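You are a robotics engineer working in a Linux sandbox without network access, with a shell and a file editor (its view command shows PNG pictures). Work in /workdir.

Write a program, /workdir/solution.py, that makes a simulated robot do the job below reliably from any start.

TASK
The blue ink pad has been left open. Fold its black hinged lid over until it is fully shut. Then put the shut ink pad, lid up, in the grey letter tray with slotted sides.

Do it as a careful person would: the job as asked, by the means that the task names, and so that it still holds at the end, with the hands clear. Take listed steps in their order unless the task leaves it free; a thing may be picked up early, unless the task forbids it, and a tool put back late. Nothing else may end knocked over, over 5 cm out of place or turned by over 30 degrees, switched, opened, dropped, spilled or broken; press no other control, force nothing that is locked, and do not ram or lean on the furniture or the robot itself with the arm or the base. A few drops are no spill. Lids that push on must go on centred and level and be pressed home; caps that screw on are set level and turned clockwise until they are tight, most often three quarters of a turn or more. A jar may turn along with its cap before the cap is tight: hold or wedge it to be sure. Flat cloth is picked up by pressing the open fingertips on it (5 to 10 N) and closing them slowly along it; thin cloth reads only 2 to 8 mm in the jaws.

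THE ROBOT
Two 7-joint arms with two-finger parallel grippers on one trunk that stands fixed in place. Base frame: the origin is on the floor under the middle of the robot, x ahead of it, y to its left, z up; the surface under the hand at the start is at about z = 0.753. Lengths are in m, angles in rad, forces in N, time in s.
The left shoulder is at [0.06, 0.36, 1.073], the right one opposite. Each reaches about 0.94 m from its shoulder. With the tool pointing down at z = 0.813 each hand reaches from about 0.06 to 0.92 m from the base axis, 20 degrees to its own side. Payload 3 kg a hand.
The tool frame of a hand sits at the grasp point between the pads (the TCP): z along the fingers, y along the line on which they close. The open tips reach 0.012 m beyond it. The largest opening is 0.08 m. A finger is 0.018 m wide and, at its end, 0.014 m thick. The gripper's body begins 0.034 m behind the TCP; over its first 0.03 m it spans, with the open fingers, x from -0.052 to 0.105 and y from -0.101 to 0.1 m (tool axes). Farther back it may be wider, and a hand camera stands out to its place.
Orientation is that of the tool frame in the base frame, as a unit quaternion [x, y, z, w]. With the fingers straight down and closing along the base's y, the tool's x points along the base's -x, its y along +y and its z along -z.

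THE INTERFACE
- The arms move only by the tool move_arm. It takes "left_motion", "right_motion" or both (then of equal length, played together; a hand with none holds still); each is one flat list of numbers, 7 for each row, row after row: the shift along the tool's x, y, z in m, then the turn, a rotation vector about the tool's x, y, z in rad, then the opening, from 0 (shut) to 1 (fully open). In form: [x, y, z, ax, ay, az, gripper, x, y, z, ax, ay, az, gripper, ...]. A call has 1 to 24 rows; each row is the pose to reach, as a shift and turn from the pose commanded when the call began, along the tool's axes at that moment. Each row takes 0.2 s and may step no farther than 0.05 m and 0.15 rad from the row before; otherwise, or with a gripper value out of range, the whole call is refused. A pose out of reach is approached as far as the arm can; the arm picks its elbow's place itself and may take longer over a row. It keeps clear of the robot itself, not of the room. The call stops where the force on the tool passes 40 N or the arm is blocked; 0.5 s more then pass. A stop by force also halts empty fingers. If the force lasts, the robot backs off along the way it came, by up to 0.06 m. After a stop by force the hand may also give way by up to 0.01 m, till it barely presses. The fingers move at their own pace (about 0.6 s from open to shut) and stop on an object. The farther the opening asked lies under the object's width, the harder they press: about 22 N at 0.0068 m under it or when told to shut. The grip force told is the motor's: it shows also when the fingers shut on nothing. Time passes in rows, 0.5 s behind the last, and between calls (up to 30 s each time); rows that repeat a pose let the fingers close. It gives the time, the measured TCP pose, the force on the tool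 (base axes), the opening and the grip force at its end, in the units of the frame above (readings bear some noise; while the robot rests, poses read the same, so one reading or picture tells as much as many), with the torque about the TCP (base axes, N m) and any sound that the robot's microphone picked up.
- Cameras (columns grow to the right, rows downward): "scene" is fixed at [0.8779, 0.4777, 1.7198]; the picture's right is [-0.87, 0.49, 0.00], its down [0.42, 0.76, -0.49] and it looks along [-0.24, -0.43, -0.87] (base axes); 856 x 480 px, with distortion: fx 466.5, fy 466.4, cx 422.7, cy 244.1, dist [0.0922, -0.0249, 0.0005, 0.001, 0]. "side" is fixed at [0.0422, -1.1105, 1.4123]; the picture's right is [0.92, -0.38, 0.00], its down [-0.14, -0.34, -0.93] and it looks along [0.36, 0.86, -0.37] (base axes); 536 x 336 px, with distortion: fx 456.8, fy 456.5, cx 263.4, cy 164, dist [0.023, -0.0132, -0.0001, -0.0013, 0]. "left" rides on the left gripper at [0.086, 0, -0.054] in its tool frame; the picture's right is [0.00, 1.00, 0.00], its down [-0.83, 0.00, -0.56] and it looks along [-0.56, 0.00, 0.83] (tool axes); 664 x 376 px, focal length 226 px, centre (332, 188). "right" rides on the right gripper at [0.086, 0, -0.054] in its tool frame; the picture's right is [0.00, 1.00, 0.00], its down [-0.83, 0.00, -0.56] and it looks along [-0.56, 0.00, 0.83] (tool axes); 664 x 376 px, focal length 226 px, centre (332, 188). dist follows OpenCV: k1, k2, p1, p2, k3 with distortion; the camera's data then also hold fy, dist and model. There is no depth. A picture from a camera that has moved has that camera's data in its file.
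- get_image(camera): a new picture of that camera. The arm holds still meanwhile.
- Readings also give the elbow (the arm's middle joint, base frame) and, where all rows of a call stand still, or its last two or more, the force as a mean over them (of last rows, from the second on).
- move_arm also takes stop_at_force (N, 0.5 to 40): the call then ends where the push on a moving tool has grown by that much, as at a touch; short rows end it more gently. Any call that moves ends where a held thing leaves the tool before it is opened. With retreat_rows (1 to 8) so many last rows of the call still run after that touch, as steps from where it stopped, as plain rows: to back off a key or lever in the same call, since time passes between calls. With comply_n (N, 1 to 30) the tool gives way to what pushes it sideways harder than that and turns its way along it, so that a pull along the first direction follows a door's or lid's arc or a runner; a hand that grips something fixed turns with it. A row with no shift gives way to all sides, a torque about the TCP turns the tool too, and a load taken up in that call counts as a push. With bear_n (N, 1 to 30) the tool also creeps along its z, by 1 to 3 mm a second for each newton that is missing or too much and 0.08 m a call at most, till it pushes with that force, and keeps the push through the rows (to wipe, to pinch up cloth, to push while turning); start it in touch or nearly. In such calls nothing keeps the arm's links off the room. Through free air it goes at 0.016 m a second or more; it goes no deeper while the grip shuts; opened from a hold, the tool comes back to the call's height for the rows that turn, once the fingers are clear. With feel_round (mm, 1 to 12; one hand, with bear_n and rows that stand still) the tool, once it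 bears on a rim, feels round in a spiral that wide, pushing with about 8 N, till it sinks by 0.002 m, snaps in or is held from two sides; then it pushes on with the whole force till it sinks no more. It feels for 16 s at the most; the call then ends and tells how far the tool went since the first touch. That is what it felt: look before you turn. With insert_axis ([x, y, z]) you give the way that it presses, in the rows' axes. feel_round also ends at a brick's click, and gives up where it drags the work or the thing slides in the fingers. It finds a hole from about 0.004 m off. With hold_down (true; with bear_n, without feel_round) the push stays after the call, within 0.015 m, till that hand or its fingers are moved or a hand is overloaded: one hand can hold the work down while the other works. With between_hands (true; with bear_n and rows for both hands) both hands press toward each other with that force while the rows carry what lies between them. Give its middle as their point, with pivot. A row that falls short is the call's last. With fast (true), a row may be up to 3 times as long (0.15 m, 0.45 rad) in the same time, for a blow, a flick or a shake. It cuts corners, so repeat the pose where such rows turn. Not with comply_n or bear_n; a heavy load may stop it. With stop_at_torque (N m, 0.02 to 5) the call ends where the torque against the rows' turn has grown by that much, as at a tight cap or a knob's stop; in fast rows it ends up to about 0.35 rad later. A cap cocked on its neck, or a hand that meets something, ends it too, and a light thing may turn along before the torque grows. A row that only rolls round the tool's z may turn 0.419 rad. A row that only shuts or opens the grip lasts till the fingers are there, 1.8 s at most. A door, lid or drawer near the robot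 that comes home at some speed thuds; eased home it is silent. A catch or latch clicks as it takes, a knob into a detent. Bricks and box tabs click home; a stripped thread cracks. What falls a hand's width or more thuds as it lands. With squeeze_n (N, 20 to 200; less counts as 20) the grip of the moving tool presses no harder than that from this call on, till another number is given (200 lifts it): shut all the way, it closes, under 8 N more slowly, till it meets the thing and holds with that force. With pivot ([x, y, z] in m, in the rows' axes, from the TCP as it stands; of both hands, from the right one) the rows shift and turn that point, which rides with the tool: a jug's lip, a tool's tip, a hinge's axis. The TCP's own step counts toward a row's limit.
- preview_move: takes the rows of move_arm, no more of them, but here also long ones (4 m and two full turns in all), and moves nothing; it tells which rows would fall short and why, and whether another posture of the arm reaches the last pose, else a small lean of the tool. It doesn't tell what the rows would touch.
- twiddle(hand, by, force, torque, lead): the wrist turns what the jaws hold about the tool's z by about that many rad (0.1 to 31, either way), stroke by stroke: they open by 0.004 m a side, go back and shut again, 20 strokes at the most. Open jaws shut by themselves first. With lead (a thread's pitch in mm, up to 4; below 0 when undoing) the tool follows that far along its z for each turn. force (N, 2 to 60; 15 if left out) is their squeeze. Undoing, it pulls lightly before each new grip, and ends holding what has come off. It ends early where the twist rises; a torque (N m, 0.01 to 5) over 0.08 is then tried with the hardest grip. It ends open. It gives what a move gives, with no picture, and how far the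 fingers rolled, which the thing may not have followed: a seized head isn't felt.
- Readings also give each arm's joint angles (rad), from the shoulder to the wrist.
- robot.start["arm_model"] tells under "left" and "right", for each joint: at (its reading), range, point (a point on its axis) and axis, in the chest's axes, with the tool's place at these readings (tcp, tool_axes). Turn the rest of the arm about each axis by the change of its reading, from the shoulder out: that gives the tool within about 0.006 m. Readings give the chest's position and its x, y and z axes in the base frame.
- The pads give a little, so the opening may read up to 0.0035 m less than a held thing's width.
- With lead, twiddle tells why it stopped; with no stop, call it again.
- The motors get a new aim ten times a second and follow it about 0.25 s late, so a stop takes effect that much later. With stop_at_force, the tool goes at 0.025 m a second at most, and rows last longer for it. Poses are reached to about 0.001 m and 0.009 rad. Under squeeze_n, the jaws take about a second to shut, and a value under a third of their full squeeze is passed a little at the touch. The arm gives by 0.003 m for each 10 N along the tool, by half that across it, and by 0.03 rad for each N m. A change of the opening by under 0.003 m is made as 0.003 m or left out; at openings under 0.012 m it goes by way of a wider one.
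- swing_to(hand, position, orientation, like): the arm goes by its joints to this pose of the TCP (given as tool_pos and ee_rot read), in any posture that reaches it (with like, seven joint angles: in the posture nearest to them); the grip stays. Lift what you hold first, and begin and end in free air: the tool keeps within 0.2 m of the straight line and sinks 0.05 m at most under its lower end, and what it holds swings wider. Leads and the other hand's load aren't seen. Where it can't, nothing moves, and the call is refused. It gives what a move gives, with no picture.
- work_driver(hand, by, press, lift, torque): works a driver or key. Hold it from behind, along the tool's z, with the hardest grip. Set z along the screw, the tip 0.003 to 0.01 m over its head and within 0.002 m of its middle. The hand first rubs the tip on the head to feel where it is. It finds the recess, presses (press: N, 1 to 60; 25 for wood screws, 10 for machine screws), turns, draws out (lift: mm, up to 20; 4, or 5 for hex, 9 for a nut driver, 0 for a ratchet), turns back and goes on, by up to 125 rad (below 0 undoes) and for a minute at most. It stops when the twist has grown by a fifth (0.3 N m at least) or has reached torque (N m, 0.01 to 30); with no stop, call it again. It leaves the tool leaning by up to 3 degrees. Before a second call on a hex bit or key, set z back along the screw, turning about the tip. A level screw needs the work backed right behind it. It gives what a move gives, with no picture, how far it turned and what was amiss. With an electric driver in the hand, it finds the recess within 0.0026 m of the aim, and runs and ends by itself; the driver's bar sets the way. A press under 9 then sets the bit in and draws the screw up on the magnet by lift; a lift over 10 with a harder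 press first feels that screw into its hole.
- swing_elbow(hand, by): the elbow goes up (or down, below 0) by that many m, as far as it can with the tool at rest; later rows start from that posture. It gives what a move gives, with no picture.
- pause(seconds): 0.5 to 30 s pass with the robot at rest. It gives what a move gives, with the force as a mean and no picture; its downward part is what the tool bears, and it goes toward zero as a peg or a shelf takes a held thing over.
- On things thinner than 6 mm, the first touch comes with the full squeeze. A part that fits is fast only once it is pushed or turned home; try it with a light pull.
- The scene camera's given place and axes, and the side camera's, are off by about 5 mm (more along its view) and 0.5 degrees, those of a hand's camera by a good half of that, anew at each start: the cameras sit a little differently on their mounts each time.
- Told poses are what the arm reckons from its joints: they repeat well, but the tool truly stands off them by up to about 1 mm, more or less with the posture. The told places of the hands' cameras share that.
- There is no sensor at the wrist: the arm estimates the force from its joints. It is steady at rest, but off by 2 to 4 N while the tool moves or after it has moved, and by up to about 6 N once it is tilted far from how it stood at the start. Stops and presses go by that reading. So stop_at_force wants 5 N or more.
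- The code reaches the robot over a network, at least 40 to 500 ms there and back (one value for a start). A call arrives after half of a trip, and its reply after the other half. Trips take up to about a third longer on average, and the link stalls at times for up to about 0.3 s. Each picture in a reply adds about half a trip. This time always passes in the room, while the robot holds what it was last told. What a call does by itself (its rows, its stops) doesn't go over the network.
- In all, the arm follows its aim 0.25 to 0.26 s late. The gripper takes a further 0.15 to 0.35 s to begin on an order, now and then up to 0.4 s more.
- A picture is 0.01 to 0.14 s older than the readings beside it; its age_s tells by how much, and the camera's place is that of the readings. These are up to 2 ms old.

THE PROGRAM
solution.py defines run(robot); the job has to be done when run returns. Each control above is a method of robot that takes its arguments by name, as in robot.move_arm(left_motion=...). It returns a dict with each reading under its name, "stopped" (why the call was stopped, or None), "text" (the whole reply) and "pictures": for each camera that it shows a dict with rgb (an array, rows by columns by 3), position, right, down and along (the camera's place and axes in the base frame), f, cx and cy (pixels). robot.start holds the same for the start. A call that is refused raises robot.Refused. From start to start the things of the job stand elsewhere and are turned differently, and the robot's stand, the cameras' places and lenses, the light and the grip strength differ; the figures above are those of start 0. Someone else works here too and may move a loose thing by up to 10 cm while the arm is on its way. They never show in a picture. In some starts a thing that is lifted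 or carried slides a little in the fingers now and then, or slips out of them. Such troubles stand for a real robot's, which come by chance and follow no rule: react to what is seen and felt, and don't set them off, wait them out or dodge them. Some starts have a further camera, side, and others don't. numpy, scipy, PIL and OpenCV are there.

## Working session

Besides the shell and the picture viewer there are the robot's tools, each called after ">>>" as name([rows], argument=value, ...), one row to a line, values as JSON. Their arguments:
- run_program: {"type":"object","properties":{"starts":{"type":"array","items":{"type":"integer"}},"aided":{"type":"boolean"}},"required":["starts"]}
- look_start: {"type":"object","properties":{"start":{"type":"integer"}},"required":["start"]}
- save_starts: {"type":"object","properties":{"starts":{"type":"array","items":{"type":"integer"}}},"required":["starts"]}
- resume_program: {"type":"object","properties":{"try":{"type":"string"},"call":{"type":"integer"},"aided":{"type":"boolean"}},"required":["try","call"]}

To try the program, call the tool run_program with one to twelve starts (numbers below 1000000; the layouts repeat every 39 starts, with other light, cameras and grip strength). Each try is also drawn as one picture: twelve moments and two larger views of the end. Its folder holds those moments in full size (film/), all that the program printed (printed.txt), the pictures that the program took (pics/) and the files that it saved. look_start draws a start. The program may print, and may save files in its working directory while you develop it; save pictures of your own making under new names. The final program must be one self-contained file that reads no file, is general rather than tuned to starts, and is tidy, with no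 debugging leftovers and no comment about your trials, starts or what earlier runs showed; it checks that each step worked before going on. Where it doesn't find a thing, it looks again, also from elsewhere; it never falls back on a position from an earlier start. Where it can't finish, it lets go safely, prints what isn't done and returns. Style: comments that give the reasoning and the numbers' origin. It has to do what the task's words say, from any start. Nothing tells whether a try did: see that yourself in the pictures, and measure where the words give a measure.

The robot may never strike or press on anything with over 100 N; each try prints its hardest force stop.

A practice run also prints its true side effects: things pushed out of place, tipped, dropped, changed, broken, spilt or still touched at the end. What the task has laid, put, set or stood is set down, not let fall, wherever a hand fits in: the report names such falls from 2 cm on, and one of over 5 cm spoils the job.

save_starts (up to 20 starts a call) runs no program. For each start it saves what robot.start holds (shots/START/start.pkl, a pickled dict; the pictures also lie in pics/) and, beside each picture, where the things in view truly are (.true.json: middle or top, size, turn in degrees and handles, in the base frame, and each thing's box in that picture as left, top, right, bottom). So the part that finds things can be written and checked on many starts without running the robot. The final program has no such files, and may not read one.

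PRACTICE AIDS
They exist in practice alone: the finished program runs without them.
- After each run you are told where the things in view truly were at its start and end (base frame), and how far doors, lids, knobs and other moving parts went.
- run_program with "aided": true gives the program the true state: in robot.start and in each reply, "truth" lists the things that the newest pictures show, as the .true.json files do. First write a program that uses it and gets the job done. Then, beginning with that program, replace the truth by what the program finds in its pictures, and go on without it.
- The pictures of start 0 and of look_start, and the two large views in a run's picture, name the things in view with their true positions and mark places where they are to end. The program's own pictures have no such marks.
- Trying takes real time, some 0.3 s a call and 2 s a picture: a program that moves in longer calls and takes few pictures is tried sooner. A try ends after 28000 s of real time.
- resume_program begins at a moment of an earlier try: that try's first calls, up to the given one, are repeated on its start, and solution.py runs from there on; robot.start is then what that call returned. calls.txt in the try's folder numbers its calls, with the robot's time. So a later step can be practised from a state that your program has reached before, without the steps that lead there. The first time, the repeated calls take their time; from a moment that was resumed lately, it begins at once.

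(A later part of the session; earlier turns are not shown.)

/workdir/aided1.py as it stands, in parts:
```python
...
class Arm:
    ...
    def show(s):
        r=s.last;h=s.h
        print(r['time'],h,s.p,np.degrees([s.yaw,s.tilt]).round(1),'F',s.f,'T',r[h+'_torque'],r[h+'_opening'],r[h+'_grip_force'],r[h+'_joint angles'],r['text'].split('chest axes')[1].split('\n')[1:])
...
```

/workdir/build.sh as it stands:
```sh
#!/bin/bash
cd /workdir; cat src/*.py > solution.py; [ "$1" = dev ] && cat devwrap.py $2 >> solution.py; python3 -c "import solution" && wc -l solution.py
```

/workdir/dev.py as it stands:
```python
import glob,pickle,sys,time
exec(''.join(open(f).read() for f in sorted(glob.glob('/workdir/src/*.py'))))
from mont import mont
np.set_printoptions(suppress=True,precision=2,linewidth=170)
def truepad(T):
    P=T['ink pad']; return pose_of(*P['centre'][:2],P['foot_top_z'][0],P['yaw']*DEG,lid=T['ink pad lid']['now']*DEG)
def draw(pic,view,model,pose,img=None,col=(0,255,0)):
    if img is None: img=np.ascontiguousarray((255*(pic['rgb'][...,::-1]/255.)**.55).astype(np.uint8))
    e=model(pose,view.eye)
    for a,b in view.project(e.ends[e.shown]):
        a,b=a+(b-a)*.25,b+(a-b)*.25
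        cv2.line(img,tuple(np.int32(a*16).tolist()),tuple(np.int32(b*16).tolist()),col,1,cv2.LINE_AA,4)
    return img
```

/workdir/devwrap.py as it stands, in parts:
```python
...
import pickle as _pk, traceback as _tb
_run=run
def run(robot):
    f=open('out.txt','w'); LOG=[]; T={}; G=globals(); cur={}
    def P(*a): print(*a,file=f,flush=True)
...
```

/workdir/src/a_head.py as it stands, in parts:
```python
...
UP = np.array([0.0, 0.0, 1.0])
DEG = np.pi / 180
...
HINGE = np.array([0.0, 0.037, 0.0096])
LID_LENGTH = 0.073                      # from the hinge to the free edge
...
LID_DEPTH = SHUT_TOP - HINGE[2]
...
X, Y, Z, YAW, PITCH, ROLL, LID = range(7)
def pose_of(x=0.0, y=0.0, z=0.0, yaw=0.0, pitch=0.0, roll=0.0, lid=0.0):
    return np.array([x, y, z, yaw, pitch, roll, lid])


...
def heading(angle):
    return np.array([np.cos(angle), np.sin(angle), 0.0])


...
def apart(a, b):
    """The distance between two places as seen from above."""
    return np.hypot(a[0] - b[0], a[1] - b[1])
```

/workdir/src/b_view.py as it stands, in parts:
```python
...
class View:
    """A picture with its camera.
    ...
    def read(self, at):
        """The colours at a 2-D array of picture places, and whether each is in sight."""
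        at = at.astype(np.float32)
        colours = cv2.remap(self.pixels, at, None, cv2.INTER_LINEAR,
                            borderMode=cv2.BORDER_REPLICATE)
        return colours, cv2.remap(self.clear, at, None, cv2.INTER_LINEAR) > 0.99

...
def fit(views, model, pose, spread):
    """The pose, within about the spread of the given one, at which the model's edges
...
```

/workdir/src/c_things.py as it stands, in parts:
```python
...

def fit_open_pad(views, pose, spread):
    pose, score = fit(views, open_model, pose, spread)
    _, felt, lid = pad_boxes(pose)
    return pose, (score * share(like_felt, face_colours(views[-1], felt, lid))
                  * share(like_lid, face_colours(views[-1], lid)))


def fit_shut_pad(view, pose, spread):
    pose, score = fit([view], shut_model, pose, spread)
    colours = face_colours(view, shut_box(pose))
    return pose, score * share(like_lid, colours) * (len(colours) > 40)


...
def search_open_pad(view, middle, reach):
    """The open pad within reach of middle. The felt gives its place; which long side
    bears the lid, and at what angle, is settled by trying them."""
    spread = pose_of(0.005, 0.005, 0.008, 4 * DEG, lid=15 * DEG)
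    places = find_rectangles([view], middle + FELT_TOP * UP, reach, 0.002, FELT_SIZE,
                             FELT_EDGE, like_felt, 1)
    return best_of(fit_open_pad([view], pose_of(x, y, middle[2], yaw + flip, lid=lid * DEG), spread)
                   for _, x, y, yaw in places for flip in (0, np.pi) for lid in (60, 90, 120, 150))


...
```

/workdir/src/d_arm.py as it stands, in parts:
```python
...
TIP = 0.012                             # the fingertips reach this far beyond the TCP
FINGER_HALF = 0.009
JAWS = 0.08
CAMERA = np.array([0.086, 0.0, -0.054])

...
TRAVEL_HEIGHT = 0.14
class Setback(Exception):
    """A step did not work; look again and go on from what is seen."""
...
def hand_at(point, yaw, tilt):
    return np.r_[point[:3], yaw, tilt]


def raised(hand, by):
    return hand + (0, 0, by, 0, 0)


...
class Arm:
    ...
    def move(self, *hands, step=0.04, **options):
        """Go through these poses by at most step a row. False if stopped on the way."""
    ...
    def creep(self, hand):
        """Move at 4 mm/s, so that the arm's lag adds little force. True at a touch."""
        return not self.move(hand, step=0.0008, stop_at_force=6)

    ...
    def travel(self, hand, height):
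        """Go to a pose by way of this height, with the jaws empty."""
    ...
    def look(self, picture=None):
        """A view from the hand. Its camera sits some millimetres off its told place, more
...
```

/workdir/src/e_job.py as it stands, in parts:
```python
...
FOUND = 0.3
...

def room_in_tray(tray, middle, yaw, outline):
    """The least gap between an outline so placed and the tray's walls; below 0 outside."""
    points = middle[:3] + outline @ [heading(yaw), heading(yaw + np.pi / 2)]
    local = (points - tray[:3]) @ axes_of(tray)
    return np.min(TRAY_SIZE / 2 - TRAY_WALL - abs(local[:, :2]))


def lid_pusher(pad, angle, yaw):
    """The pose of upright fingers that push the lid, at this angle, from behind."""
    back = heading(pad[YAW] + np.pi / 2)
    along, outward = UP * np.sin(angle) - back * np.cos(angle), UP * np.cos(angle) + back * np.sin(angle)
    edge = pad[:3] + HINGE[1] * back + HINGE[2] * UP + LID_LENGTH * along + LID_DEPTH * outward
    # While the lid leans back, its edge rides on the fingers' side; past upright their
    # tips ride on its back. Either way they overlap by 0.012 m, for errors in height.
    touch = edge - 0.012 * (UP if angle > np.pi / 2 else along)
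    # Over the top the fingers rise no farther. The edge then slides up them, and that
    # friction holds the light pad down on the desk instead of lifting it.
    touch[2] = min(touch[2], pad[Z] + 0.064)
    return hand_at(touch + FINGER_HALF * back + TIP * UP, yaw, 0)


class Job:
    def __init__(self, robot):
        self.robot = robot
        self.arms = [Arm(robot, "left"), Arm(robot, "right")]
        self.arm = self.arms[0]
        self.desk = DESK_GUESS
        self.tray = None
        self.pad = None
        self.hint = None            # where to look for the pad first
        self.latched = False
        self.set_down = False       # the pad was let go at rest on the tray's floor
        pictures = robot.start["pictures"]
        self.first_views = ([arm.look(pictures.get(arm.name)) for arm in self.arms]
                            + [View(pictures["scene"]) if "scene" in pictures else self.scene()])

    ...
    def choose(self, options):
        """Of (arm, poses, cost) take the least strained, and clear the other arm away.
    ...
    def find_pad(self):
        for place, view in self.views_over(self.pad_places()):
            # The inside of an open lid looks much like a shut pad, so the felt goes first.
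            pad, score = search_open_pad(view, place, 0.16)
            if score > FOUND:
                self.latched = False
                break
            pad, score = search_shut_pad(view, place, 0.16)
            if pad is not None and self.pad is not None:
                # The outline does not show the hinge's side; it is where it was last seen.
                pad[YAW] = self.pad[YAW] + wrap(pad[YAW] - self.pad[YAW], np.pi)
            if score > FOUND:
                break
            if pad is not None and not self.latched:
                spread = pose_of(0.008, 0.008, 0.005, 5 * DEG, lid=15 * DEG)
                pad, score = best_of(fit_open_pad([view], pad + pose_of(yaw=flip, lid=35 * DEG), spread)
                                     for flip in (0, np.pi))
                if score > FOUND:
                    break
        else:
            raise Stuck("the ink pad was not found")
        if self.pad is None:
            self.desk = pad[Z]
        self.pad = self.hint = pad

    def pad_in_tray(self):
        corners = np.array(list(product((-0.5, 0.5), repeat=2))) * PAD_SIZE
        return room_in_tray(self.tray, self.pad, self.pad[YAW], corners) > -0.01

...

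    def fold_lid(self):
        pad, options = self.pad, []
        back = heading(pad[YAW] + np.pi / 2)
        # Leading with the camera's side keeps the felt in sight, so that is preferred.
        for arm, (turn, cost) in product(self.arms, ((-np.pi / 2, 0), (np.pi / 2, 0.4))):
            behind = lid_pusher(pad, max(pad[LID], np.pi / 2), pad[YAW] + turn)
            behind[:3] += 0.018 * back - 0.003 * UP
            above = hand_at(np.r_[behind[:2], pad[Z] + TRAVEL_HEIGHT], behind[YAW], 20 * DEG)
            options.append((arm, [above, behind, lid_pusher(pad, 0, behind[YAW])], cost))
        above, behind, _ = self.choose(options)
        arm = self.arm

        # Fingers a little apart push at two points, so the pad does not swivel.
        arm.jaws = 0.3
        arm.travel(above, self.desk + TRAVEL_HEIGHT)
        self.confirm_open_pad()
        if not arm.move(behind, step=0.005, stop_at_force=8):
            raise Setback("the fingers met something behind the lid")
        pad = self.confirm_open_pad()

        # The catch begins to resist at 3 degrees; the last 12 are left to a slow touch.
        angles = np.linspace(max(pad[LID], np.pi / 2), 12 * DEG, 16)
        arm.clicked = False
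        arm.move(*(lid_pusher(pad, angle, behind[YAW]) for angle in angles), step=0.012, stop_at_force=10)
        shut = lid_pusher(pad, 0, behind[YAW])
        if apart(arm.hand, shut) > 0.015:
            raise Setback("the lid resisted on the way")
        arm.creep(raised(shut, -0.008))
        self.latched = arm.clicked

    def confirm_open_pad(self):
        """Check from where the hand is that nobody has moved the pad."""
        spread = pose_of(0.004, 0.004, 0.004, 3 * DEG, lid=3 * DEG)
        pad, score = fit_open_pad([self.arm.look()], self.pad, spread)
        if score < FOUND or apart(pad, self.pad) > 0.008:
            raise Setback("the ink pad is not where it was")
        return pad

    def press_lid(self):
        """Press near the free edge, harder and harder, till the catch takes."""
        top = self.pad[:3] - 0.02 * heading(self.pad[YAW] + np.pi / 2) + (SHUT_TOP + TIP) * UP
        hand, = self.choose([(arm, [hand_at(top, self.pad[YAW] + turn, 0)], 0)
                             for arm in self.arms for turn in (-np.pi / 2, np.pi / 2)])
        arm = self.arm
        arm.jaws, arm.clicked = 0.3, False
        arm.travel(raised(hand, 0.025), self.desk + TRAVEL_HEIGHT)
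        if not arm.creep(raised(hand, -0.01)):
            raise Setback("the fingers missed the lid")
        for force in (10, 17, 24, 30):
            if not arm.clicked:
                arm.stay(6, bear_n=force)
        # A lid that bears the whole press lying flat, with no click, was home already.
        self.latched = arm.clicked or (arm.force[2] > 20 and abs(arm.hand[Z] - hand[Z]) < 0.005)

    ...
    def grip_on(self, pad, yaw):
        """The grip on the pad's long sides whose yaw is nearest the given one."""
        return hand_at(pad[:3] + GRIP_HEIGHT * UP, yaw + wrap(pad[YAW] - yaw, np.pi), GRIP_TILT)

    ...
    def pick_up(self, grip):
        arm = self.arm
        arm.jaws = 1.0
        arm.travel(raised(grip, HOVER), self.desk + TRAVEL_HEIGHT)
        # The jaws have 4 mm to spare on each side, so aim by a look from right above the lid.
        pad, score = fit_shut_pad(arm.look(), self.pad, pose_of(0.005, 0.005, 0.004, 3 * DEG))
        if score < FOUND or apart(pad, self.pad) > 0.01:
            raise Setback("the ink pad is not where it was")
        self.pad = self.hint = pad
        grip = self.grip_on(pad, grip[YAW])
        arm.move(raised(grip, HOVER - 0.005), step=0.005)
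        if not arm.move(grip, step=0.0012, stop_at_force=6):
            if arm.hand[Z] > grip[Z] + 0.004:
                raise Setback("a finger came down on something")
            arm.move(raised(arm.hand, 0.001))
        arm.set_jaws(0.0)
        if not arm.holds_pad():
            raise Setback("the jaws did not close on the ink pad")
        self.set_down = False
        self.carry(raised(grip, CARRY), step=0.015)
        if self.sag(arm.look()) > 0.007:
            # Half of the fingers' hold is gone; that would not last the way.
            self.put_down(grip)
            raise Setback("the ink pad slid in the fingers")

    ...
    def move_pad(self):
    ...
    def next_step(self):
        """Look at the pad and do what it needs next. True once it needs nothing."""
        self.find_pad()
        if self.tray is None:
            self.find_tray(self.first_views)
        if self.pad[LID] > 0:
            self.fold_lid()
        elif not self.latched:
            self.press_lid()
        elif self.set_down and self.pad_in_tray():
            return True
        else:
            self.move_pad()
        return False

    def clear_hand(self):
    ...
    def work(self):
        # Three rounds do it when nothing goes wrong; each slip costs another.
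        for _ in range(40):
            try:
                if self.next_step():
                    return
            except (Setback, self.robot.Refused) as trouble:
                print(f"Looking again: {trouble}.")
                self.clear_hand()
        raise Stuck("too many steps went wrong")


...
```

```bash
cd /workdir && cat mont.py && cat > show.py <<'EOF'
from dev import *
# show.py out run:idx ...   draws true pad outline
ims=[]
for a in sys.argv[2:]:
    r,ii=a.split(':'); st,L=pickle.load(open(glob.glob(f'runs/{r}/log.pkl')[0],'rb'))
    for i in ii.split(','):
        e=L[int(i)]; v=View(e['pic'])
        img=np.ascontiguousarray((255*(e['pic']['rgb'][...,::-1]/255.)**.6).astype(np.uint8))
        img=cv2.resize(img,(664,376))
        cv2.putText(img,f'{r} {i}',(5,20),0,0.6,(0,0,255),2); ims.append(img)
while len(ims)%2: ims.append(ims[0]*0)
cv2.imwrite('v/'+sys.argv[1]+'.png',np.vstack([np.hstack(ims[i:i+2]) for i in range(0,len(ims),2)]))
EOF
python3 show.py a 009_start1:1,2 009_start14:1,2; for s in 4 5; do sed -n 1,16p runs/009_start$s/out.txt | grep -E 'PIC|\*' | cut -c1-170; done
```

```text
import sys,cv2,numpy as np
def mont(ims,cols,out):
    h=max(i.shape[0] for i in ims);w=max(i.shape[1] for i in ims)
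    rows=(len(ims)+cols-1)//cols
    M=np.zeros((rows*h,cols*w,3),np.uint8)
    for k,i in enumerate(ims):
        M[k//cols*h:k//cols*h+i.shape[0],k%cols*w:k%cols*w+i.shape[1]]=i
    cv2.imwrite(out,M)
3 PIC 0 left TRUE [0.282, -0.05] z0.748 y-46.0 t0 lid125.2
   * search_open_pad find_pad [('(0.2820 -0.0509 0.7439 314.1 0.0 0.0 128.2)', 0.6)]
   * search_tray find_tray [('(0.8595 0.1333 0.7502 7.2 0.0 0.0 0.0)', 0.64), ('(0.8669 0.1399 0.7444 6.1 0.0 0.0 0.0)', 0.51), ('(0.8618 0.1249 0.7481 6.5 0.0 0.0 0.0)',
5 PIC 1 left TRUE [0.282, -0.05] z0.748 y-46.0 t0 lid125.2
   * fit_open_pad confirm_open_pad [('(0.2802 -0.0532 0.7441 315.0 0.0 0.0 127.0)', 0.8)]
7 PIC 2 left TRUE [0.282, -0.05] z0.748 y-46.0 t0 lid125.2
   * fit_open_pad confirm_open_pad [('(0.2820 -0.0509 0.7439 314.1 0.0 0.0 128.2)', 0.0)]
3 PIC 0 left TRUE [0.407, -0.151] z0.747 y9.0 t0 lid125.2
   * search_open_pad find_pad [('(0.4079 -0.1502 0.7451 8.3 0.0 0.0 126.3)', 0.56)]
   * search_tray find_tray [('(0.8755 0.1815 0.7459 6.2 0.0 0.0 0.0)', 0.61), ('(0.8778 0.1830 0.7465 6.6 0.0 0.0 0.0)', 0.6), ('(0.8804 0.1704 0.7492 7.3 0.0 0.0 0.0)', 
5 PIC 1 left TRUE [0.407, -0.151] z0.747 y9.0 t0 lid125.2
   * fit_open_pad confirm_open_pad [('(0.4107 -0.1556 0.7400 8.3 0.0 0.0 126.4)', 0.77)]
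7 PIC 2 left TRUE [0.407, -0.151] z0.747 y9.0 t0 lid125.2
   * fit_open_pad confirm_open_pad [('(0.4079 -0.1502 0.7451 8.3 0.0 0.0 126.3)', 0.0)]
```

View /workdir/v/a.png

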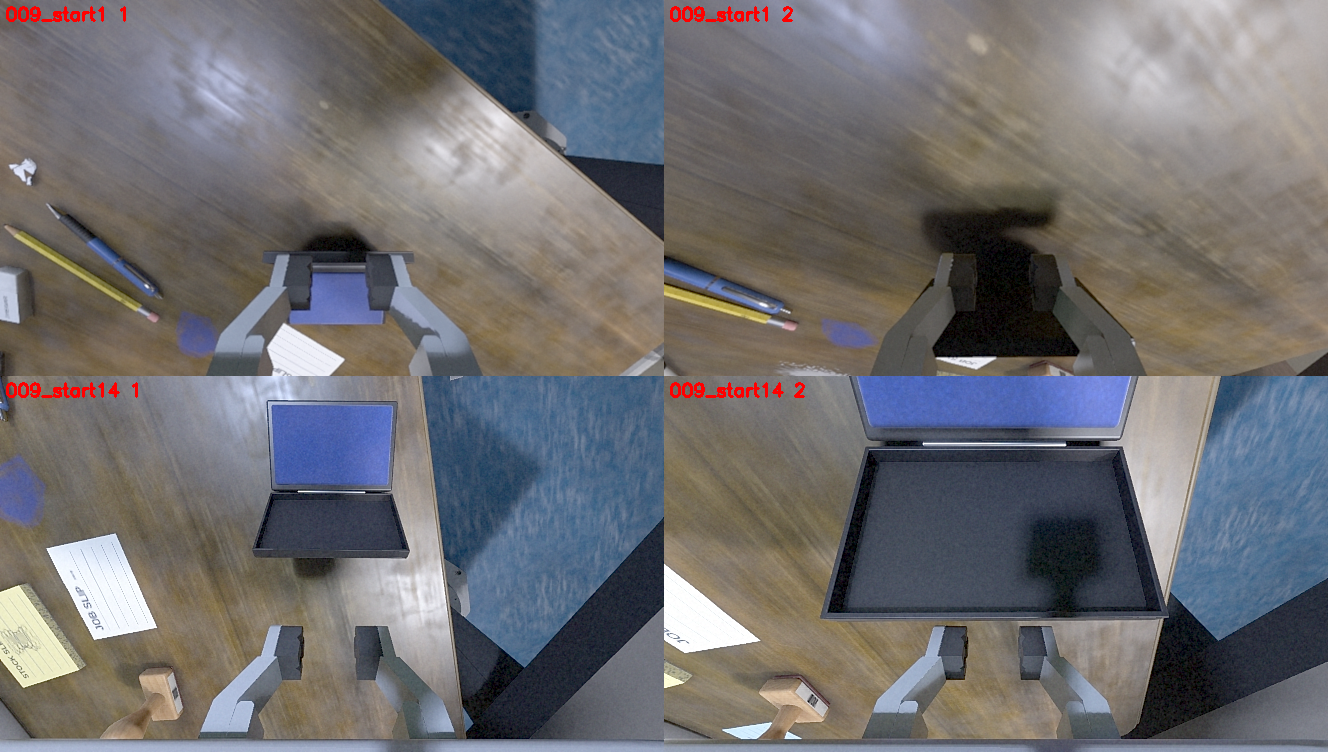

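```bash
cd /workdir && python3 - <<'EOF'
import re
p='src/e_job.py'; s=open(p).read()
a=s.index('def lid_pusher'); b=s.index('class Job:')
s=s[:a]+'''def lid_pusher(pad, angle, yaw, overlap=0.012):
    """The pose of upright, shut fingers that push the lid, at this angle, from behind.
    While it leans back, its edge rides on their side; past upright, their tips ride on
    its back. Either way they reach past the edge by the overlap."""
    back = heading(pad[YAW] + np.pi / 2)
    along, outward = UP * np.sin(angle) - back * np.cos(angle), UP * np.cos(angle) + back * np.sin(angle)
    edge = pad[:3] + HINGE[1] * back + HINGE[2] * UP + LID_LENGTH * along + LID_DEPTH * outward
    tips = edge - overlap * (UP if angle > np.pi / 2 else along)
    tips[2] = max(tips[2], pad[Z] + 0.004)
    side_on = abs(np.cos(yaw - pad[YAW])) > 0.7
    return hand_at(tips + (FINGER_THICK if side_on else FINGER_HALF) * back + TIP * UP, yaw, 0)


'''+s[b:]
a=s.index('    def fold_lid'); b=s.index('    def press_lid')
s=s[:a]+'''    def fold_lid(self):
        pad, options = self.pad, []
        back = heading(pad[YAW] + np.pi / 2)
        upright = np.pi / 2
        # The camera leads or goes alongside; if it trailed, the fingers would hide the pad.
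        for arm, (turn, cost) in product(self.arms, ((-np.pi / 2, 0), (0, 0.4), (np.pi, 0.4))):
            behind = lid_pusher(pad, max(pad[LID], upright), pad[YAW] + turn, 0.02)
            behind[:3] += 0.018 * back
            above = hand_at(np.r_[behind[:2], pad[Z] + TRAVEL_HEIGHT], behind[YAW], 0)
            options.append((arm, [above, behind, lid_pusher(pad, 0, behind[YAW])], cost))
        above, behind, _ = self.choose(options)
        arm, yaw = self.arm, behind[YAW]

        arm.jaws = PUSHING
        arm.travel(above, self.desk + TRAVEL_HEIGHT)
        self.confirm_pad(0.008)
        if not arm.move(behind, step=0.004, stop_at_force=8) and arm.hand[Z] > behind[Z] + 0.008:
            raise Setback("the fingers met something behind the lid")
        self.confirm_pad(0.008)

        if pad[LID] > upright:
            # The edge sticks to the rubber, so a level push would only shove the light pad
            # along. The fingers climb more than the edge has to, and lift it by friction.
            arm.move(lid_pusher(pad, pad[LID], yaw, 0.02), lid_pusher(pad, upright, yaw, 0.009),
                     step=0.008)
            self.pad = pad + pose_of(*-0.004 * back, lid=upright + 4 * DEG - pad[LID])
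            self.confirm_pad(0.014)

        # The catch begins to resist at 3 degrees; the last 18 are left to a slow touch.
        arm.clicked = False
        arm.move(*(lid_pusher(self.pad, angle, yaw) for angle in np.linspace(82, 18, 9) * DEG),
                 step=0.012, stop_at_force=10)
        shut = lid_pusher(self.pad, 0, yaw)
        if apart(arm.hand, shut) > 0.015:
            raise Setback("the lid resisted on the way")
        arm.creep(raised(shut, -0.008))
        self.latched = arm.clicked

'''+s[b:]
s=s.replace('''    def pad_in_tray(self):''','''    def confirm_pad(self, slack):
        """Check from where the hand is that nobody has moved the pad, and refine its pose."""
        view = self.arm.look()
        spread = pose_of(slack / 2, slack / 2, 0.004, 3 * DEG)
        if self.pad[LID] > 0:
            pad, score = fit_open_pad(view, self.pad, spread + pose_of(lid=slack / 2 / LID_LENGTH))
        else:
            pad, score = fit_shut_pad(view, self.pad, spread)
        if score > FOUND and apart(pad, self.pad) < slack:
            self.pad = self.hint = pad
        elif self.false_alarms < 2:
            # After two alarms with the pad found unmoved, it is the view that is poor.
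            self.false_alarms += 1
            raise Setback("the ink pad is not where it was")

    def pad_in_tray(self):''')
s=s.replace('''        if self.pad is None:
            self.desk = pad[Z]
''','''        if self.pad is None:
            self.desk = pad[Z]
        elif apart(pad, self.pad) > 0.008:
            self.false_alarms = 0
''')
s=s.replace('''        self.latched = False
        self.set_down''','''        self.false_alarms = 0
        self.latched = False
        self.set_down''')
s=s.replace('''        pad, score = fit_shut_pad(arm.look(), self.pad, pose_of(0.005, 0.005, 0.004, 3 * DEG))
        if score < FOUND or apart(pad, self.pad) > 0.01:
            raise Setback("the ink pad is not where it was")
        self.pad = self.hint = pad
        grip = self.grip_on(pad, grip[YAW])
''','''        self.confirm_pad(0.01)
        grip = self.grip_on(self.pad, grip[YAW])
''')
s=s.replace("arm.jaws, arm.clicked = 0.3, False","arm.jaws, arm.clicked = PUSHING, False")
s=s.replace("fit_open_pad([view]","fit_open_pad(view")
s=s.replace('''            self.move_pad()
        return False''','''            self.move_pad()
        self.false_alarms = 0
        return False''')
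s=s.replace("for _ in range(40):","for _ in range(ROUNDS):").replace('''        # Three rounds do it when nothing goes wrong; each slip costs another.
''','')
s=s.replace('''

def room_in_tray''','''
# Three rounds of looking and acting do the job when nothing goes wrong; each slip costs another.
ROUNDS = 40


def room_in_tray''',1)
open(p,'w').write(s)
p='src/c_things.py'; s=open(p).read()
s=s.replace("def fit_open_pad(views, pose, spread):\n    pose, score = fit(views,","def fit_open_pad(view, pose, spread):\n    pose, score = fit([view],").replace("views[-1]","view").replace("fit_open_pad([view]","fit_open_pad(view")
open(p,'w').write(s)
p='src/d_arm.py'; s=open(p).read()
s=s.replace("FINGER_HALF = 0.009\nJAWS = 0.08\n","FINGER_HALF, FINGER_THICK = 0.009, 0.014\nJAWS = 0.08\nPUSHING = 0.02                          # jaws together, but not squeezing each other\n")
open(p,'w').write(s)
p='devwrap.py'; s=open(p).read()
s=s.replace("_run=run\n","_run=run\nROUNDS=14\n")
open(p,'w').write(s)
EOF
./build.sh dev
```

```text
1122 solution.py
```

>>> run_program(starts=[14,1,5], aided=true)

```text
start 14: the program ran to its end; ended at 228 s after 117 calls; force stops 0; side effects: none; picture: runs/011_start14/film.png
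truly, at the start (base frame, m): ink pad lid middle [0.537, -0.157, 0.791], turned to 125.2 degrees (shut 0.0, open 178.0); ink pad middle [0.568, -0.212, 0.761], turned 30.0 degrees; letter tray top [0.827, 0.34, 0.758], turned -133.0 degrees; rubber stamp middle [0.606, 0.107, 0.793], turned -56.0 degrees; loose order slip middle [0.624, 0.27, 0.755], its own corners [[0.561, 0.281, 0.755], [0.635, 0.206, 0.755], [0.687, 0.259, 0.755], [0.613, 0.333, 0.755]], 100% lying open; loose job slip middle [0.707, 0.024, 0.755], its own corners [[0.645, 0.038, 0.755], [0.715, -0.04, 0.755], [0.77, 0.01, 0.755], [0.7, 0.088, 0.755]], 100% lying open; slip pad middle [0.762, 0.119, 0.758], turned -41.0 degrees
truly, at the end (base frame, m): ink pad lid middle [0.571, -0.216, 0.771], turned to -0.0 degrees (shut 0.0, open 178.0); ink pad middle [0.571, -0.216, 0.761], turned 29.0 degrees; letter tray top [0.827, 0.34, 0.758], turned -133.0 degrees; loose job slip middle [0.707, 0.024, 0.755], its own corners [[0.645, 0.038, 0.755], [0.715, -0.04, 0.755], [0.77, 0.01, 0.755], [0.7, 0.088, 0.755]], 100% lying open; pen middle [0.856, -0.152, 0.759], turned -61.0 degrees; rubber stamp middle [0.606, 0.107, 0.793], turned -56.0 degrees; pencil middle [0.892, -0.132, 0.758], turned -52.0 degrees; slip pad middle [0.762, 0.119, 0.758], turned -41.0 degrees; eraser middle [0.977, -0.126, 0.76], turned -116.0 degrees
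truly, parts that move: ink pad lid turns from 0 (shut) to 178 (open) degrees: 125.2 at the start, -0 to 125.2 on the way, -0 at the end
Looking again: a finger came down on something.
Looking again: a finger came down on something.
Looking again: a finger came down on something.
Looking again: a finger came down on something.
Looking again: a finger came down on something.
Looking again: a finger came down on something.
Looking again: a finger came down on something.
Looking again: a finger came down on something.
Looking again: a finger came down on something.
Looking again: a finger came down on something.
Looking again: a finger came down on something.
Looking again: a finger came down on something.
Not done: the ink pad is not set down in the tray; too many steps went wrong.

start 1: the program ran to its end; ended at 143 s after 76 calls; force stops 0; side effects: none; picture: runs/011_start1/film.png
truly, at the start (base frame, m): ink pad lid middle [0.699, -0.221, 0.794], turned to 125.2 degrees (shut 0.0, open 178.0); ink pad middle [0.714, -0.159, 0.765], turned 166.0 degrees; letter tray top [0.921, 0.23, 0.762], turned -136.0 degrees; loose order slip middle [0.716, 0.168, 0.758], its own corners [[0.653, 0.182, 0.758], [0.724, 0.105, 0.758], [0.778, 0.155, 0.758], [0.707, 0.232, 0.758]], 100% lying open; rubber stamp middle [0.691, 0.007, 0.797], turned -59.0 degrees; box lid middle [0.502, 0.493, 0.838], turned -49.0 degrees; loose job slip middle [0.789, -0.08, 0.758], its own corners [[0.727, -0.063, 0.758], [0.794, -0.145, 0.758], [0.851, -0.098, 0.758], [0.784, -0.016, 0.758]], 100% lying open; slip pad middle [0.848, 0.012, 0.762], turned -44.0 degrees; letter tray middle [0.921, 0.23, 0.79], turned -136.0 degrees
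truly, at the end (base frame, m): ink pad lid middle [0.89, 0.233, 0.778], turned to -0.0 degrees (shut 0.0, open 178.0); ink pad middle [0.89, 0.233, 0.769], turned -136.0 degrees; letter tray top [0.921, 0.23, 0.762], turned -136.0 degrees; letter tray middle [0.921, 0.23, 0.79], turned -136.0 degrees; loose order slip middle [0.716, 0.168, 0.758], its own corners [[0.653, 0.182, 0.758], [0.724, 0.105, 0.758], [0.778, 0.155, 0.758], [0.707, 0.232, 0.758]], 100% lying open; slip pad middle [0.848, 0.012, 0.762], turned -44.0 degrees; rubber stamp middle [0.691, 0.007, 0.797], turned -59.0 degrees; loose job slip middle [0.793, -0.075, 0.758], its own corners [[0.73, -0.064, 0.758], [0.804, -0.138, 0.758], [0.856, -0.086, 0.758], [0.782, -0.012, 0.758]], 100% lying open; punch lever middle [1.087, 0.036, 0.813], turned to -0.0 degrees (shut 0.0, open 17.0); hole punch middle [1.088, 0.037, 0.778], turned -47.0 degrees; glue stick middle [1.231, 0.03, 0.806], turned -139.0 degrees
truly, parts that move: ink pad lid turns from 0 (shut) to 178 (open) degrees: 125.2 at the start, -0 to 125.2 on the way, -0 at the end; punch lever turns from 0 (shut) to 17 (open) degrees: -0 at the start, -0 to -0 on the way, -0 at the end; punch pins slides from 0 (shut) to 9 (open) mm: -0 at the start, -0 to -0 on the way, -0 at the end
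Looking again: the ink pad is not where it was.
Looking again: the ink pad is not where it was.
Looking again: the ink pad is not where it was.
Looking again: the ink pad is not where it was.
Looking again: the ink pad slipped out of the fingers.
Done: the ink pad lies shut, lid up, in the letter tray.

start 5: the program ran to its end; ended at 93 s after 39 calls; force stops 0; side effects: none; picture: runs/011_start5/film.png
truly, at the start (base frame, m): ink pad lid middle [0.397, -0.088, 0.783], turned to 125.2 degrees (shut 0.0, open 178.0); ink pad middle [0.407, -0.151, 0.754], turned 9.0 degrees; letter tray top [0.874, 0.183, 0.751], turned -173.0 degrees; rubber stamp middle [0.557, 0.143, 0.786], turned -96.0 degrees; loose order slip middle [0.673, 0.258, 0.747], its own corners [[0.631, 0.306, 0.747], [0.641, 0.202, 0.747], [0.715, 0.209, 0.747], [0.705, 0.314, 0.747]], 100% lying open; loose job slip middle [0.582, 0.015, 0.747], its own corners [[0.542, 0.066, 0.747], [0.547, -0.039, 0.747], [0.621, -0.036, 0.747], [0.616, 0.069, 0.747]], 100% lying open; white tub middle [0.692, -0.433, 0.797], turned -172.0 degrees; slip pad middle [0.684, 0.053, 0.751], turned -81.0 degrees; paper scrap middle [0.558, -0.318, 0.75], turned -176.0 degrees; pen middle [0.584, -0.216, 0.752], turned -101.0 degrees; eraser middle [0.694, -0.272, 0.753], turned -156.0 degrees; hand brush middle [0.738, -0.568, 0.765], turned -176.0 degrees; pencil middle [0.625, -0.222, 0.751], turned -92.0 degrees; paper scrap middle [0.564, -0.634, 0.749], turned -177.0 degrees; paper scrap middle [0.777, -0.301, 0.748], turned -136.0 degrees; paper scrap middle [0.57, -0.672, 0.75], turned -166.0 degrees
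truly, at the end (base frame, m): ink pad lid middle [0.871, 0.215, 0.767], turned to -0.0 degrees (shut 0.0, open 178.0); ink pad middle [0.871, 0.215, 0.758], turned 7.0 degrees; letter tray top [0.874, 0.183, 0.751], turned -173.0 degrees; letter tray middle [0.874, 0.183, 0.779], turned -173.0 degrees; loose order slip middle [0.673, 0.258, 0.747], its own corners [[0.631, 0.306, 0.747], [0.641, 0.202, 0.747], [0.715, 0.209, 0.747], [0.705, 0.314, 0.747]], 100% lying open; slip pad middle [0.684, 0.053, 0.751], turned -81.0 degrees; rubber stamp middle [0.557, 0.143, 0.786], turned -96.0 degrees; punch lever middle [0.89, -0.072, 0.802], turned to -0.0 degrees (shut 0.0, open 17.0); loose job slip middle [0.582, 0.015, 0.747], its own corners [[0.542, 0.066, 0.747], [0.547, -0.039, 0.747], [0.621, -0.036, 0.747], [0.616, 0.069, 0.747]], 100% lying open; hole punch middle [0.891, -0.072, 0.767], turned -84.0 degrees; glue stick middle [1.002, -0.163, 0.795], turned -176.0 degrees
truly, parts that move: ink pad lid turns from 0 (shut) to 178 (open) degrees: 125.2 at the start, -0 to 125.2 on the way, -0 at the end; punch lever turns from 0 (shut) to 17 (open) degrees: -0 at the start, -0 to -0 on the way, -0 at the end
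Done: the ink pad lies shut, lid up, in the letter tray.
```

```bash
cd /workdir && cat > lg.sh <<'EOF'
#!/bin/bash
# lg.sh run from to : compact log
sed -n "${2:-1},${3:-999}p" /workdir/runs/$1/out.txt | sed -E "s/ q \[[^]]*\]//; s/ \[\]$//; s/ 0\.0 0\.0 0\.0\)/)/g; s/ 0\.0 0\.0 / /g; s/move_ //; s/[(]'[(]/(/g; s/[)]', /) /g; s/stopped in row ([0-9]+) \([a-z ]*\): the/STOP\1/" | cut -c1-150
EOF
chmod +x lg.sh; ./lg.sh 011_start14 1 62; echo; grep -E 'PIC|\*|!!|<<' runs/011_start1/out.txt | sed -E "s/ 0\.0 0\.0 0\.0\)/)/g" | cut -c1-130
```

```text
1 3.8 l [0.3899, 0.3603, 1.1525] F [0.0, -0.7, 1.0] 0.0799
2 5.9 r [0.6063, -0.2111, 0.9234] F [1.0, 0.7, 1.1] 0.0799
3 PIC 0 right TRUE [0.568, -0.212] z0.754 y30.0 t0 lid125.2
   * search_open_pad find_pad [(0.5704 -0.2118 0.7525 29.4 126.4) 0.5)]
>> find_tray
   * search_tray find_tray [(0.8260 0.3349 0.7564 46.3) 0.54), (0.8322 0.3285 0.7578 47.5) 0.68), (0.8204 0.3351 0.7552 47.2) 0.51)]
>> fold_lid
4 14.1 r [0.5144, -0.1137, 0.8924] F [0.1, 1.3, 1.1] 0.0015
5 PIC 1 right TRUE [0.568, -0.212] z0.754 y30.0 t0 lid125.2
   * fit_open_pad confirm_pad [(0.5678 -0.2103 0.7533 29.5 126.9) 0.67)]
6 19.8 r [0.5144, -0.1129, 0.8079] F [1.2, 0.3, 0.3] 0.0015
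7 PIC 2 right TRUE [0.568, -0.212] z0.754 y30.0 t0 lid125.2
   * fit_open_pad confirm_pad [(0.5681 -0.2106 0.7541 29.8 126.0) 0.66)]
8 23.2 r [0.5445, -0.1652, 0.8389] F [0.1, -0.4, -0.2] 0.0015
9 PIC 3 right TRUE [0.57, -0.216] z0.754 y29.0 t0 lid91.9
   * fit_open_pad confirm_pad [(0.5694 -0.2136 0.7533 29.3 92.6) 0.34)]
10 27.7 r [0.5739, -0.222, 0.8012] F [0.2, -0.2, 1.6] 0.0015
11 32.9 r [0.5762, -0.2236, 0.7882] F [-0.6, -0.4, 4.0] 0.0015 ['STOP22 force on the tool changed by as mu']
12 34.8 r [0.5497, -0.182, 0.9258] F [1.2, 0.3, 0.5] 0.0797
13 PIC 4 right TRUE [0.57, -0.216] z0.754 y29.0 t0 lid3.1
   * search_open_pad find_pad [('None', 0.0)]
   * search_shut_pad find_pad [(0.5701 -0.2142 0.7570 29.2) 0.51)]
>> press_lid
14 37.3 r [0.5802, -0.2302, 0.8934] F [0.4, -0.2, 1.6] 0.0011
15 39.1 r [0.5802, -0.2322, 0.8105] F [-0.3, 0.0, -0.1] 0.0011
16 44.7 r [0.5797, -0.2317, 0.791] F [0.4, 0.8, -0.2] 0.0011
17 47.1 r [0.5802, -0.2318, 0.7886] F [-0.2, 0.6, 3.0] 0.0011 ['STOP8 force on the tool changed by as muc']
18 49.1 r [0.5806, -0.232, 0.786] F [-1.1, -1.9, 8.9] 0.001 ['heard: click']
19 51.0 r [0.5501, -0.1808, 0.9243] F [1.1, -1.5, 0.0] 0.0799
20 PIC 5 right TRUE [0.57, -0.216] z0.754 y29.0 t0 lid-0.0
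   * search_open_pad find_pad [('None', 0.0)]
   * search_shut_pad find_pad [(0.5703 -0.2141 0.7559 29.4) 0.56)]
>> tray_spot
<< tray_spot (0.8036 0.3506 0.7783 47.5 33.0)
>> tray_spot
21 57.9 r [0.2962, -0.5942, 1.1546] F [-0.3, 0.7, -1.2] 0.0799
>> pick_up
22 63.8 l [0.5699, -0.2127, 0.8905] F [-0.3, 0.6, 0.6] 0.0799
23 65.8 l [0.57, -0.2137, 0.7988] F [0.4, 1.1, -0.6] 0.0799
24 PIC 6 left TRUE [0.57, -0.216] z0.754 y29.0 t0 lid-0.0
   * fit_shut_pad confirm_pad [(0.5761 -0.2182 0.7620 29.2) 0.61)]
25 67.4 l [0.5762, -0.2182, 0.7999] F [-1.2, -0.6, -1.2] 0.0799
26 70.9 l [0.5763, -0.2184, 0.788] F [-1.3, 1.1, 1.2] 0.0799 ['STOP14 force on the tool changed by as muc']
!! pick_up Setback('a finger came down on something')
27 73.5 l [0.5757, -0.2193, 0.8925] F [-0.9, 0.4, -0.2] 0.0799
28 75.2 r [0.226, -0.6457, 1.1529] F [1.6, -1.4, -0.5] 0.0799
29 76.8 l [0.4979, -0.2609, 0.9054] F [0.7, 1.5, -0.4] 0.0799
30 PIC 7 left TRUE [0.571, -0.216] z0.754 y29.0 t0 lid-0.0
   * search_open_pad find_pad [('None', 0.0)]
   * search_shut_pad find_pad [(0.5761 -0.2188 0.7638 28.9) 0.56)]
>> tray_spot
<< tray_spot (0.8036 0.3506 0.7783 47.5 33.0)
>> tray_spot
>> pick_up
31 79.8 l [0.576, -0.2192, 0.8924] F [-0.1, -0.2, 0.4] 0.0799
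32 81.6 l [0.5759, -0.2193, 0.8067] F [-0.3, -0.5, 0.8] 0.0799
33 PIC 8 left TRUE [0.571, -0.216] z0.754 y29.0 t0 lid-0.0
   * fit_shut_pad confirm_pad [(0.5765 -0.2185 0.7629 29.4) 0.63)]
34 83.3 l [0.5761, -0.2181, 0.8002] F [-0.6, 0.4, 0.2] 0.0799
35 87.1 l [0.5761, -0.2191, 0.788] F [0.3, 0.0, 1.0] 0.0799 ['STOP15 force on the tool changed by as muc']
!! pick_up Setback('a finger came down on something')
36 89.0 l [0.5757, -0.2186, 0.892] F [-0.4, 0.9, -0.2] 0.0799

3 PIC 0 right TRUE [0.714, -0.159] z0.758 y166.0 t0 lid125.2
   * search_open_pad find_pad [('(0.7166 -0.1604 0.7486 165.8 0.0 0.0 121.6)', 0.61)]
   * search_tray find_tray [('(0.9130 0.2438 0.7561 44.4)', 0.49), ('(0.9534 0.2149 0.7534 45.1)', 0.55), ('(0.9341 0.2284 0.7505 
5 PIC 1 right TRUE [0.714, -0.159] z0.758 y166.0 t0 lid125.2
   * fit_open_pad confirm_pad [('(0.7173 -0.1601 0.7555 165.8 0.0 0.0 126.4)', 0.69)]
7 PIC 2 right TRUE [0.714, -0.159] z0.758 y166.0 t0 lid125.2
   * fit_open_pad confirm_pad [('(0.7176 -0.1587 0.7563 165.8 0.0 0.0 125.5)', 0.08)]
!! fold_lid Setback('the ink pad is not where it was')
10 PIC 3 right TRUE [0.714, -0.159] z0.758 y166.0 t0 lid125.2
   * search_open_pad find_pad [('(0.7153 -0.1607 0.7506 165.9 0.0 0.0 121.0)', 0.59)]
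12 PIC 4 right TRUE [0.714, -0.159] z0.758 y166.0 t0 lid125.2
   * fit_open_pad confirm_pad [('(0.7171 -0.1603 0.7557 165.7 0.0 0.0 126.4)', 0.69)]
14 PIC 5 right TRUE [0.714, -0.159] z0.758 y166.0 t0 lid125.2
   * fit_open_pad confirm_pad [('(0.7176 -0.1588 0.7563 165.5 0.0 0.0 125.5)', 0.4)]
16 PIC 6 right TRUE [0.718, -0.141] z0.758 y166.0 t0 lid103.9
   * fit_open_pad confirm_pad [('(0.7206 -0.1426 0.7564 166.3 0.0 0.0 98.8)', 0.24)]
!! fold_lid Setback('the ink pad is not where it was')
19 PIC 7 right TRUE [0.718, -0.141] z0.758 y166.0 t0 lid103.9
   * search_open_pad find_pad [('(0.7203 -0.1424 0.7516 166.8 0.0 0.0 105.1)', 0.35)]
21 PIC 8 right TRUE [0.718, -0.141] z0.758 y166.0 t0 lid103.9
   * fit_open_pad confirm_pad [('(0.7203 -0.1421 0.7563 165.9 0.0 0.0 103.3)', 0.07)]
!! fold_lid Setback('the ink pad is not where it was')
24 PIC 9 right TRUE [0.718, -0.141] z0.758 y166.0 t0 lid103.9
   * search_open_pad find_pad [('(0.7206 -0.1420 0.7511 165.9 0.0 0.0 106.1)', 0.31)]
26 PIC 10 right TRUE [0.718, -0.141] z0.758 y166.0 t0 lid103.9
   * fit_open_pad confirm_pad [('(0.7241 -0.1358 0.7481 166.0 0.0 0.0 106.0)', 0.22)]
!! fold_lid Setback('the ink pad is not where it was')
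29 PIC 11 right TRUE [0.718, -0.141] z0.758 y166.0 t0 lid103.9
   * search_open_pad find_pad [('(0.7204 -0.1424 0.7530 166.0 0.0 0.0 105.4)', 0.32)]
31 PIC 12 right TRUE [0.718, -0.141] z0.758 y166.0 t0 lid103.9
   * fit_open_pad confirm_pad [('(0.7233 -0.1374 0.7498 166.1 0.0 0.0 105.4)', 0.28)]
33 PIC 13 right TRUE [0.718, -0.141] z0.758 y166.0 t0 lid103.9
   * fit_open_pad confirm_pad [('(0.7214 -0.1410 0.7558 165.8 0.0 0.0 106.4)', 0.01)]
35 PIC 14 right TRUE [0.718, -0.14] z0.758 y166.0 t0 lid89.5
   * fit_open_pad confirm_pad [('(0.7208 -0.1417 0.7561 166.1 0.0 0.0 95.9)', 0.01)]
39 PIC 15 right TRUE [0.719, -0.14] z0.758 y166.0 t0 lid3.1
   * search_open_pad find_pad [('(0.8651 -0.1254 0.7431 147.9 0.0 0.0 118.5)', 0.06)]
   * search_shut_pad find_pad [('(0.7199 -0.1417 0.7606 165.9)', 0.54)]
46 PIC 16 right TRUE [0.719, -0.14] z0.758 y166.0 t0 lid-0.0
   * search_open_pad find_pad [('(0.8563 -0.1197 0.7453 143.7 0.0 0.0 69.6)', 0.09)]
   * search_shut_pad find_pad [('(0.7205 -0.1399 0.7576 166.0)', 0.6)]
<< tray_spot (0.8918 0.2381 0.7738 45.1 33.0)
51 PIC 17 left TRUE [0.719, -0.14] z0.758 y166.0 t0 lid-0.0
   * fit_shut_pad confirm_pad [('(0.7191 -0.1400 0.7569 166.1)', 0.57)]
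!! pick_up Setback('the ink pad slipped out of the fingers')
59 PIC 18 left TRUE [0.725, -0.138] z0.758 y161.0 t0 lid-0.0
   * search_open_pad find_pad [('None', 0.0)]
   * search_shut_pad find_pad [('(0.7251 -0.1387 0.7567 160.5)', 0.59)]
<< tray_spot (0.8918 0.2381 0.7738 45.1 33.0)
62 PIC 19 left TRUE [0.725, -0.138] z0.758 y161.0 t0 lid-0.0
   * fit_shut_pad confirm_pad [('(0.7252 -0.1384 0.7575 160.5)', 0.55)]
67 PIC 20 left TRUE [0.725, -0.138] z0.862 y161.0 t1 lid0.0
<< sag 0.0005
69 PIC 21 left TRUE [0.891, 0.239] z0.86 y-135.0 t0 lid0.0
   * search_tray put_in_tray [('(0.9268 0.2271 0.7551 44.4)', 0.47)]
   * fit_tray put_in_tray [('(0.9426 0.2093 0.7571 44.4)', 0.5)]
<< tray_spot (0.8899 0.2332 0.7776 44.4 33.0)
76 PIC 22 left TRUE [0.89, 0.233] z0.762 y-136.0 t0 lid-0.0
   * search_open_pad find_pad [('None', 0.0)]
   * search_shut_pad find_pad [('(0.8897 0.2316 0.7617 44.0)', 0.56)]
```

```bash
cd /workdir && python3 show.py a 011_start1:2,6,7,13,21 011_start14:6
```

```text
(no output)
```

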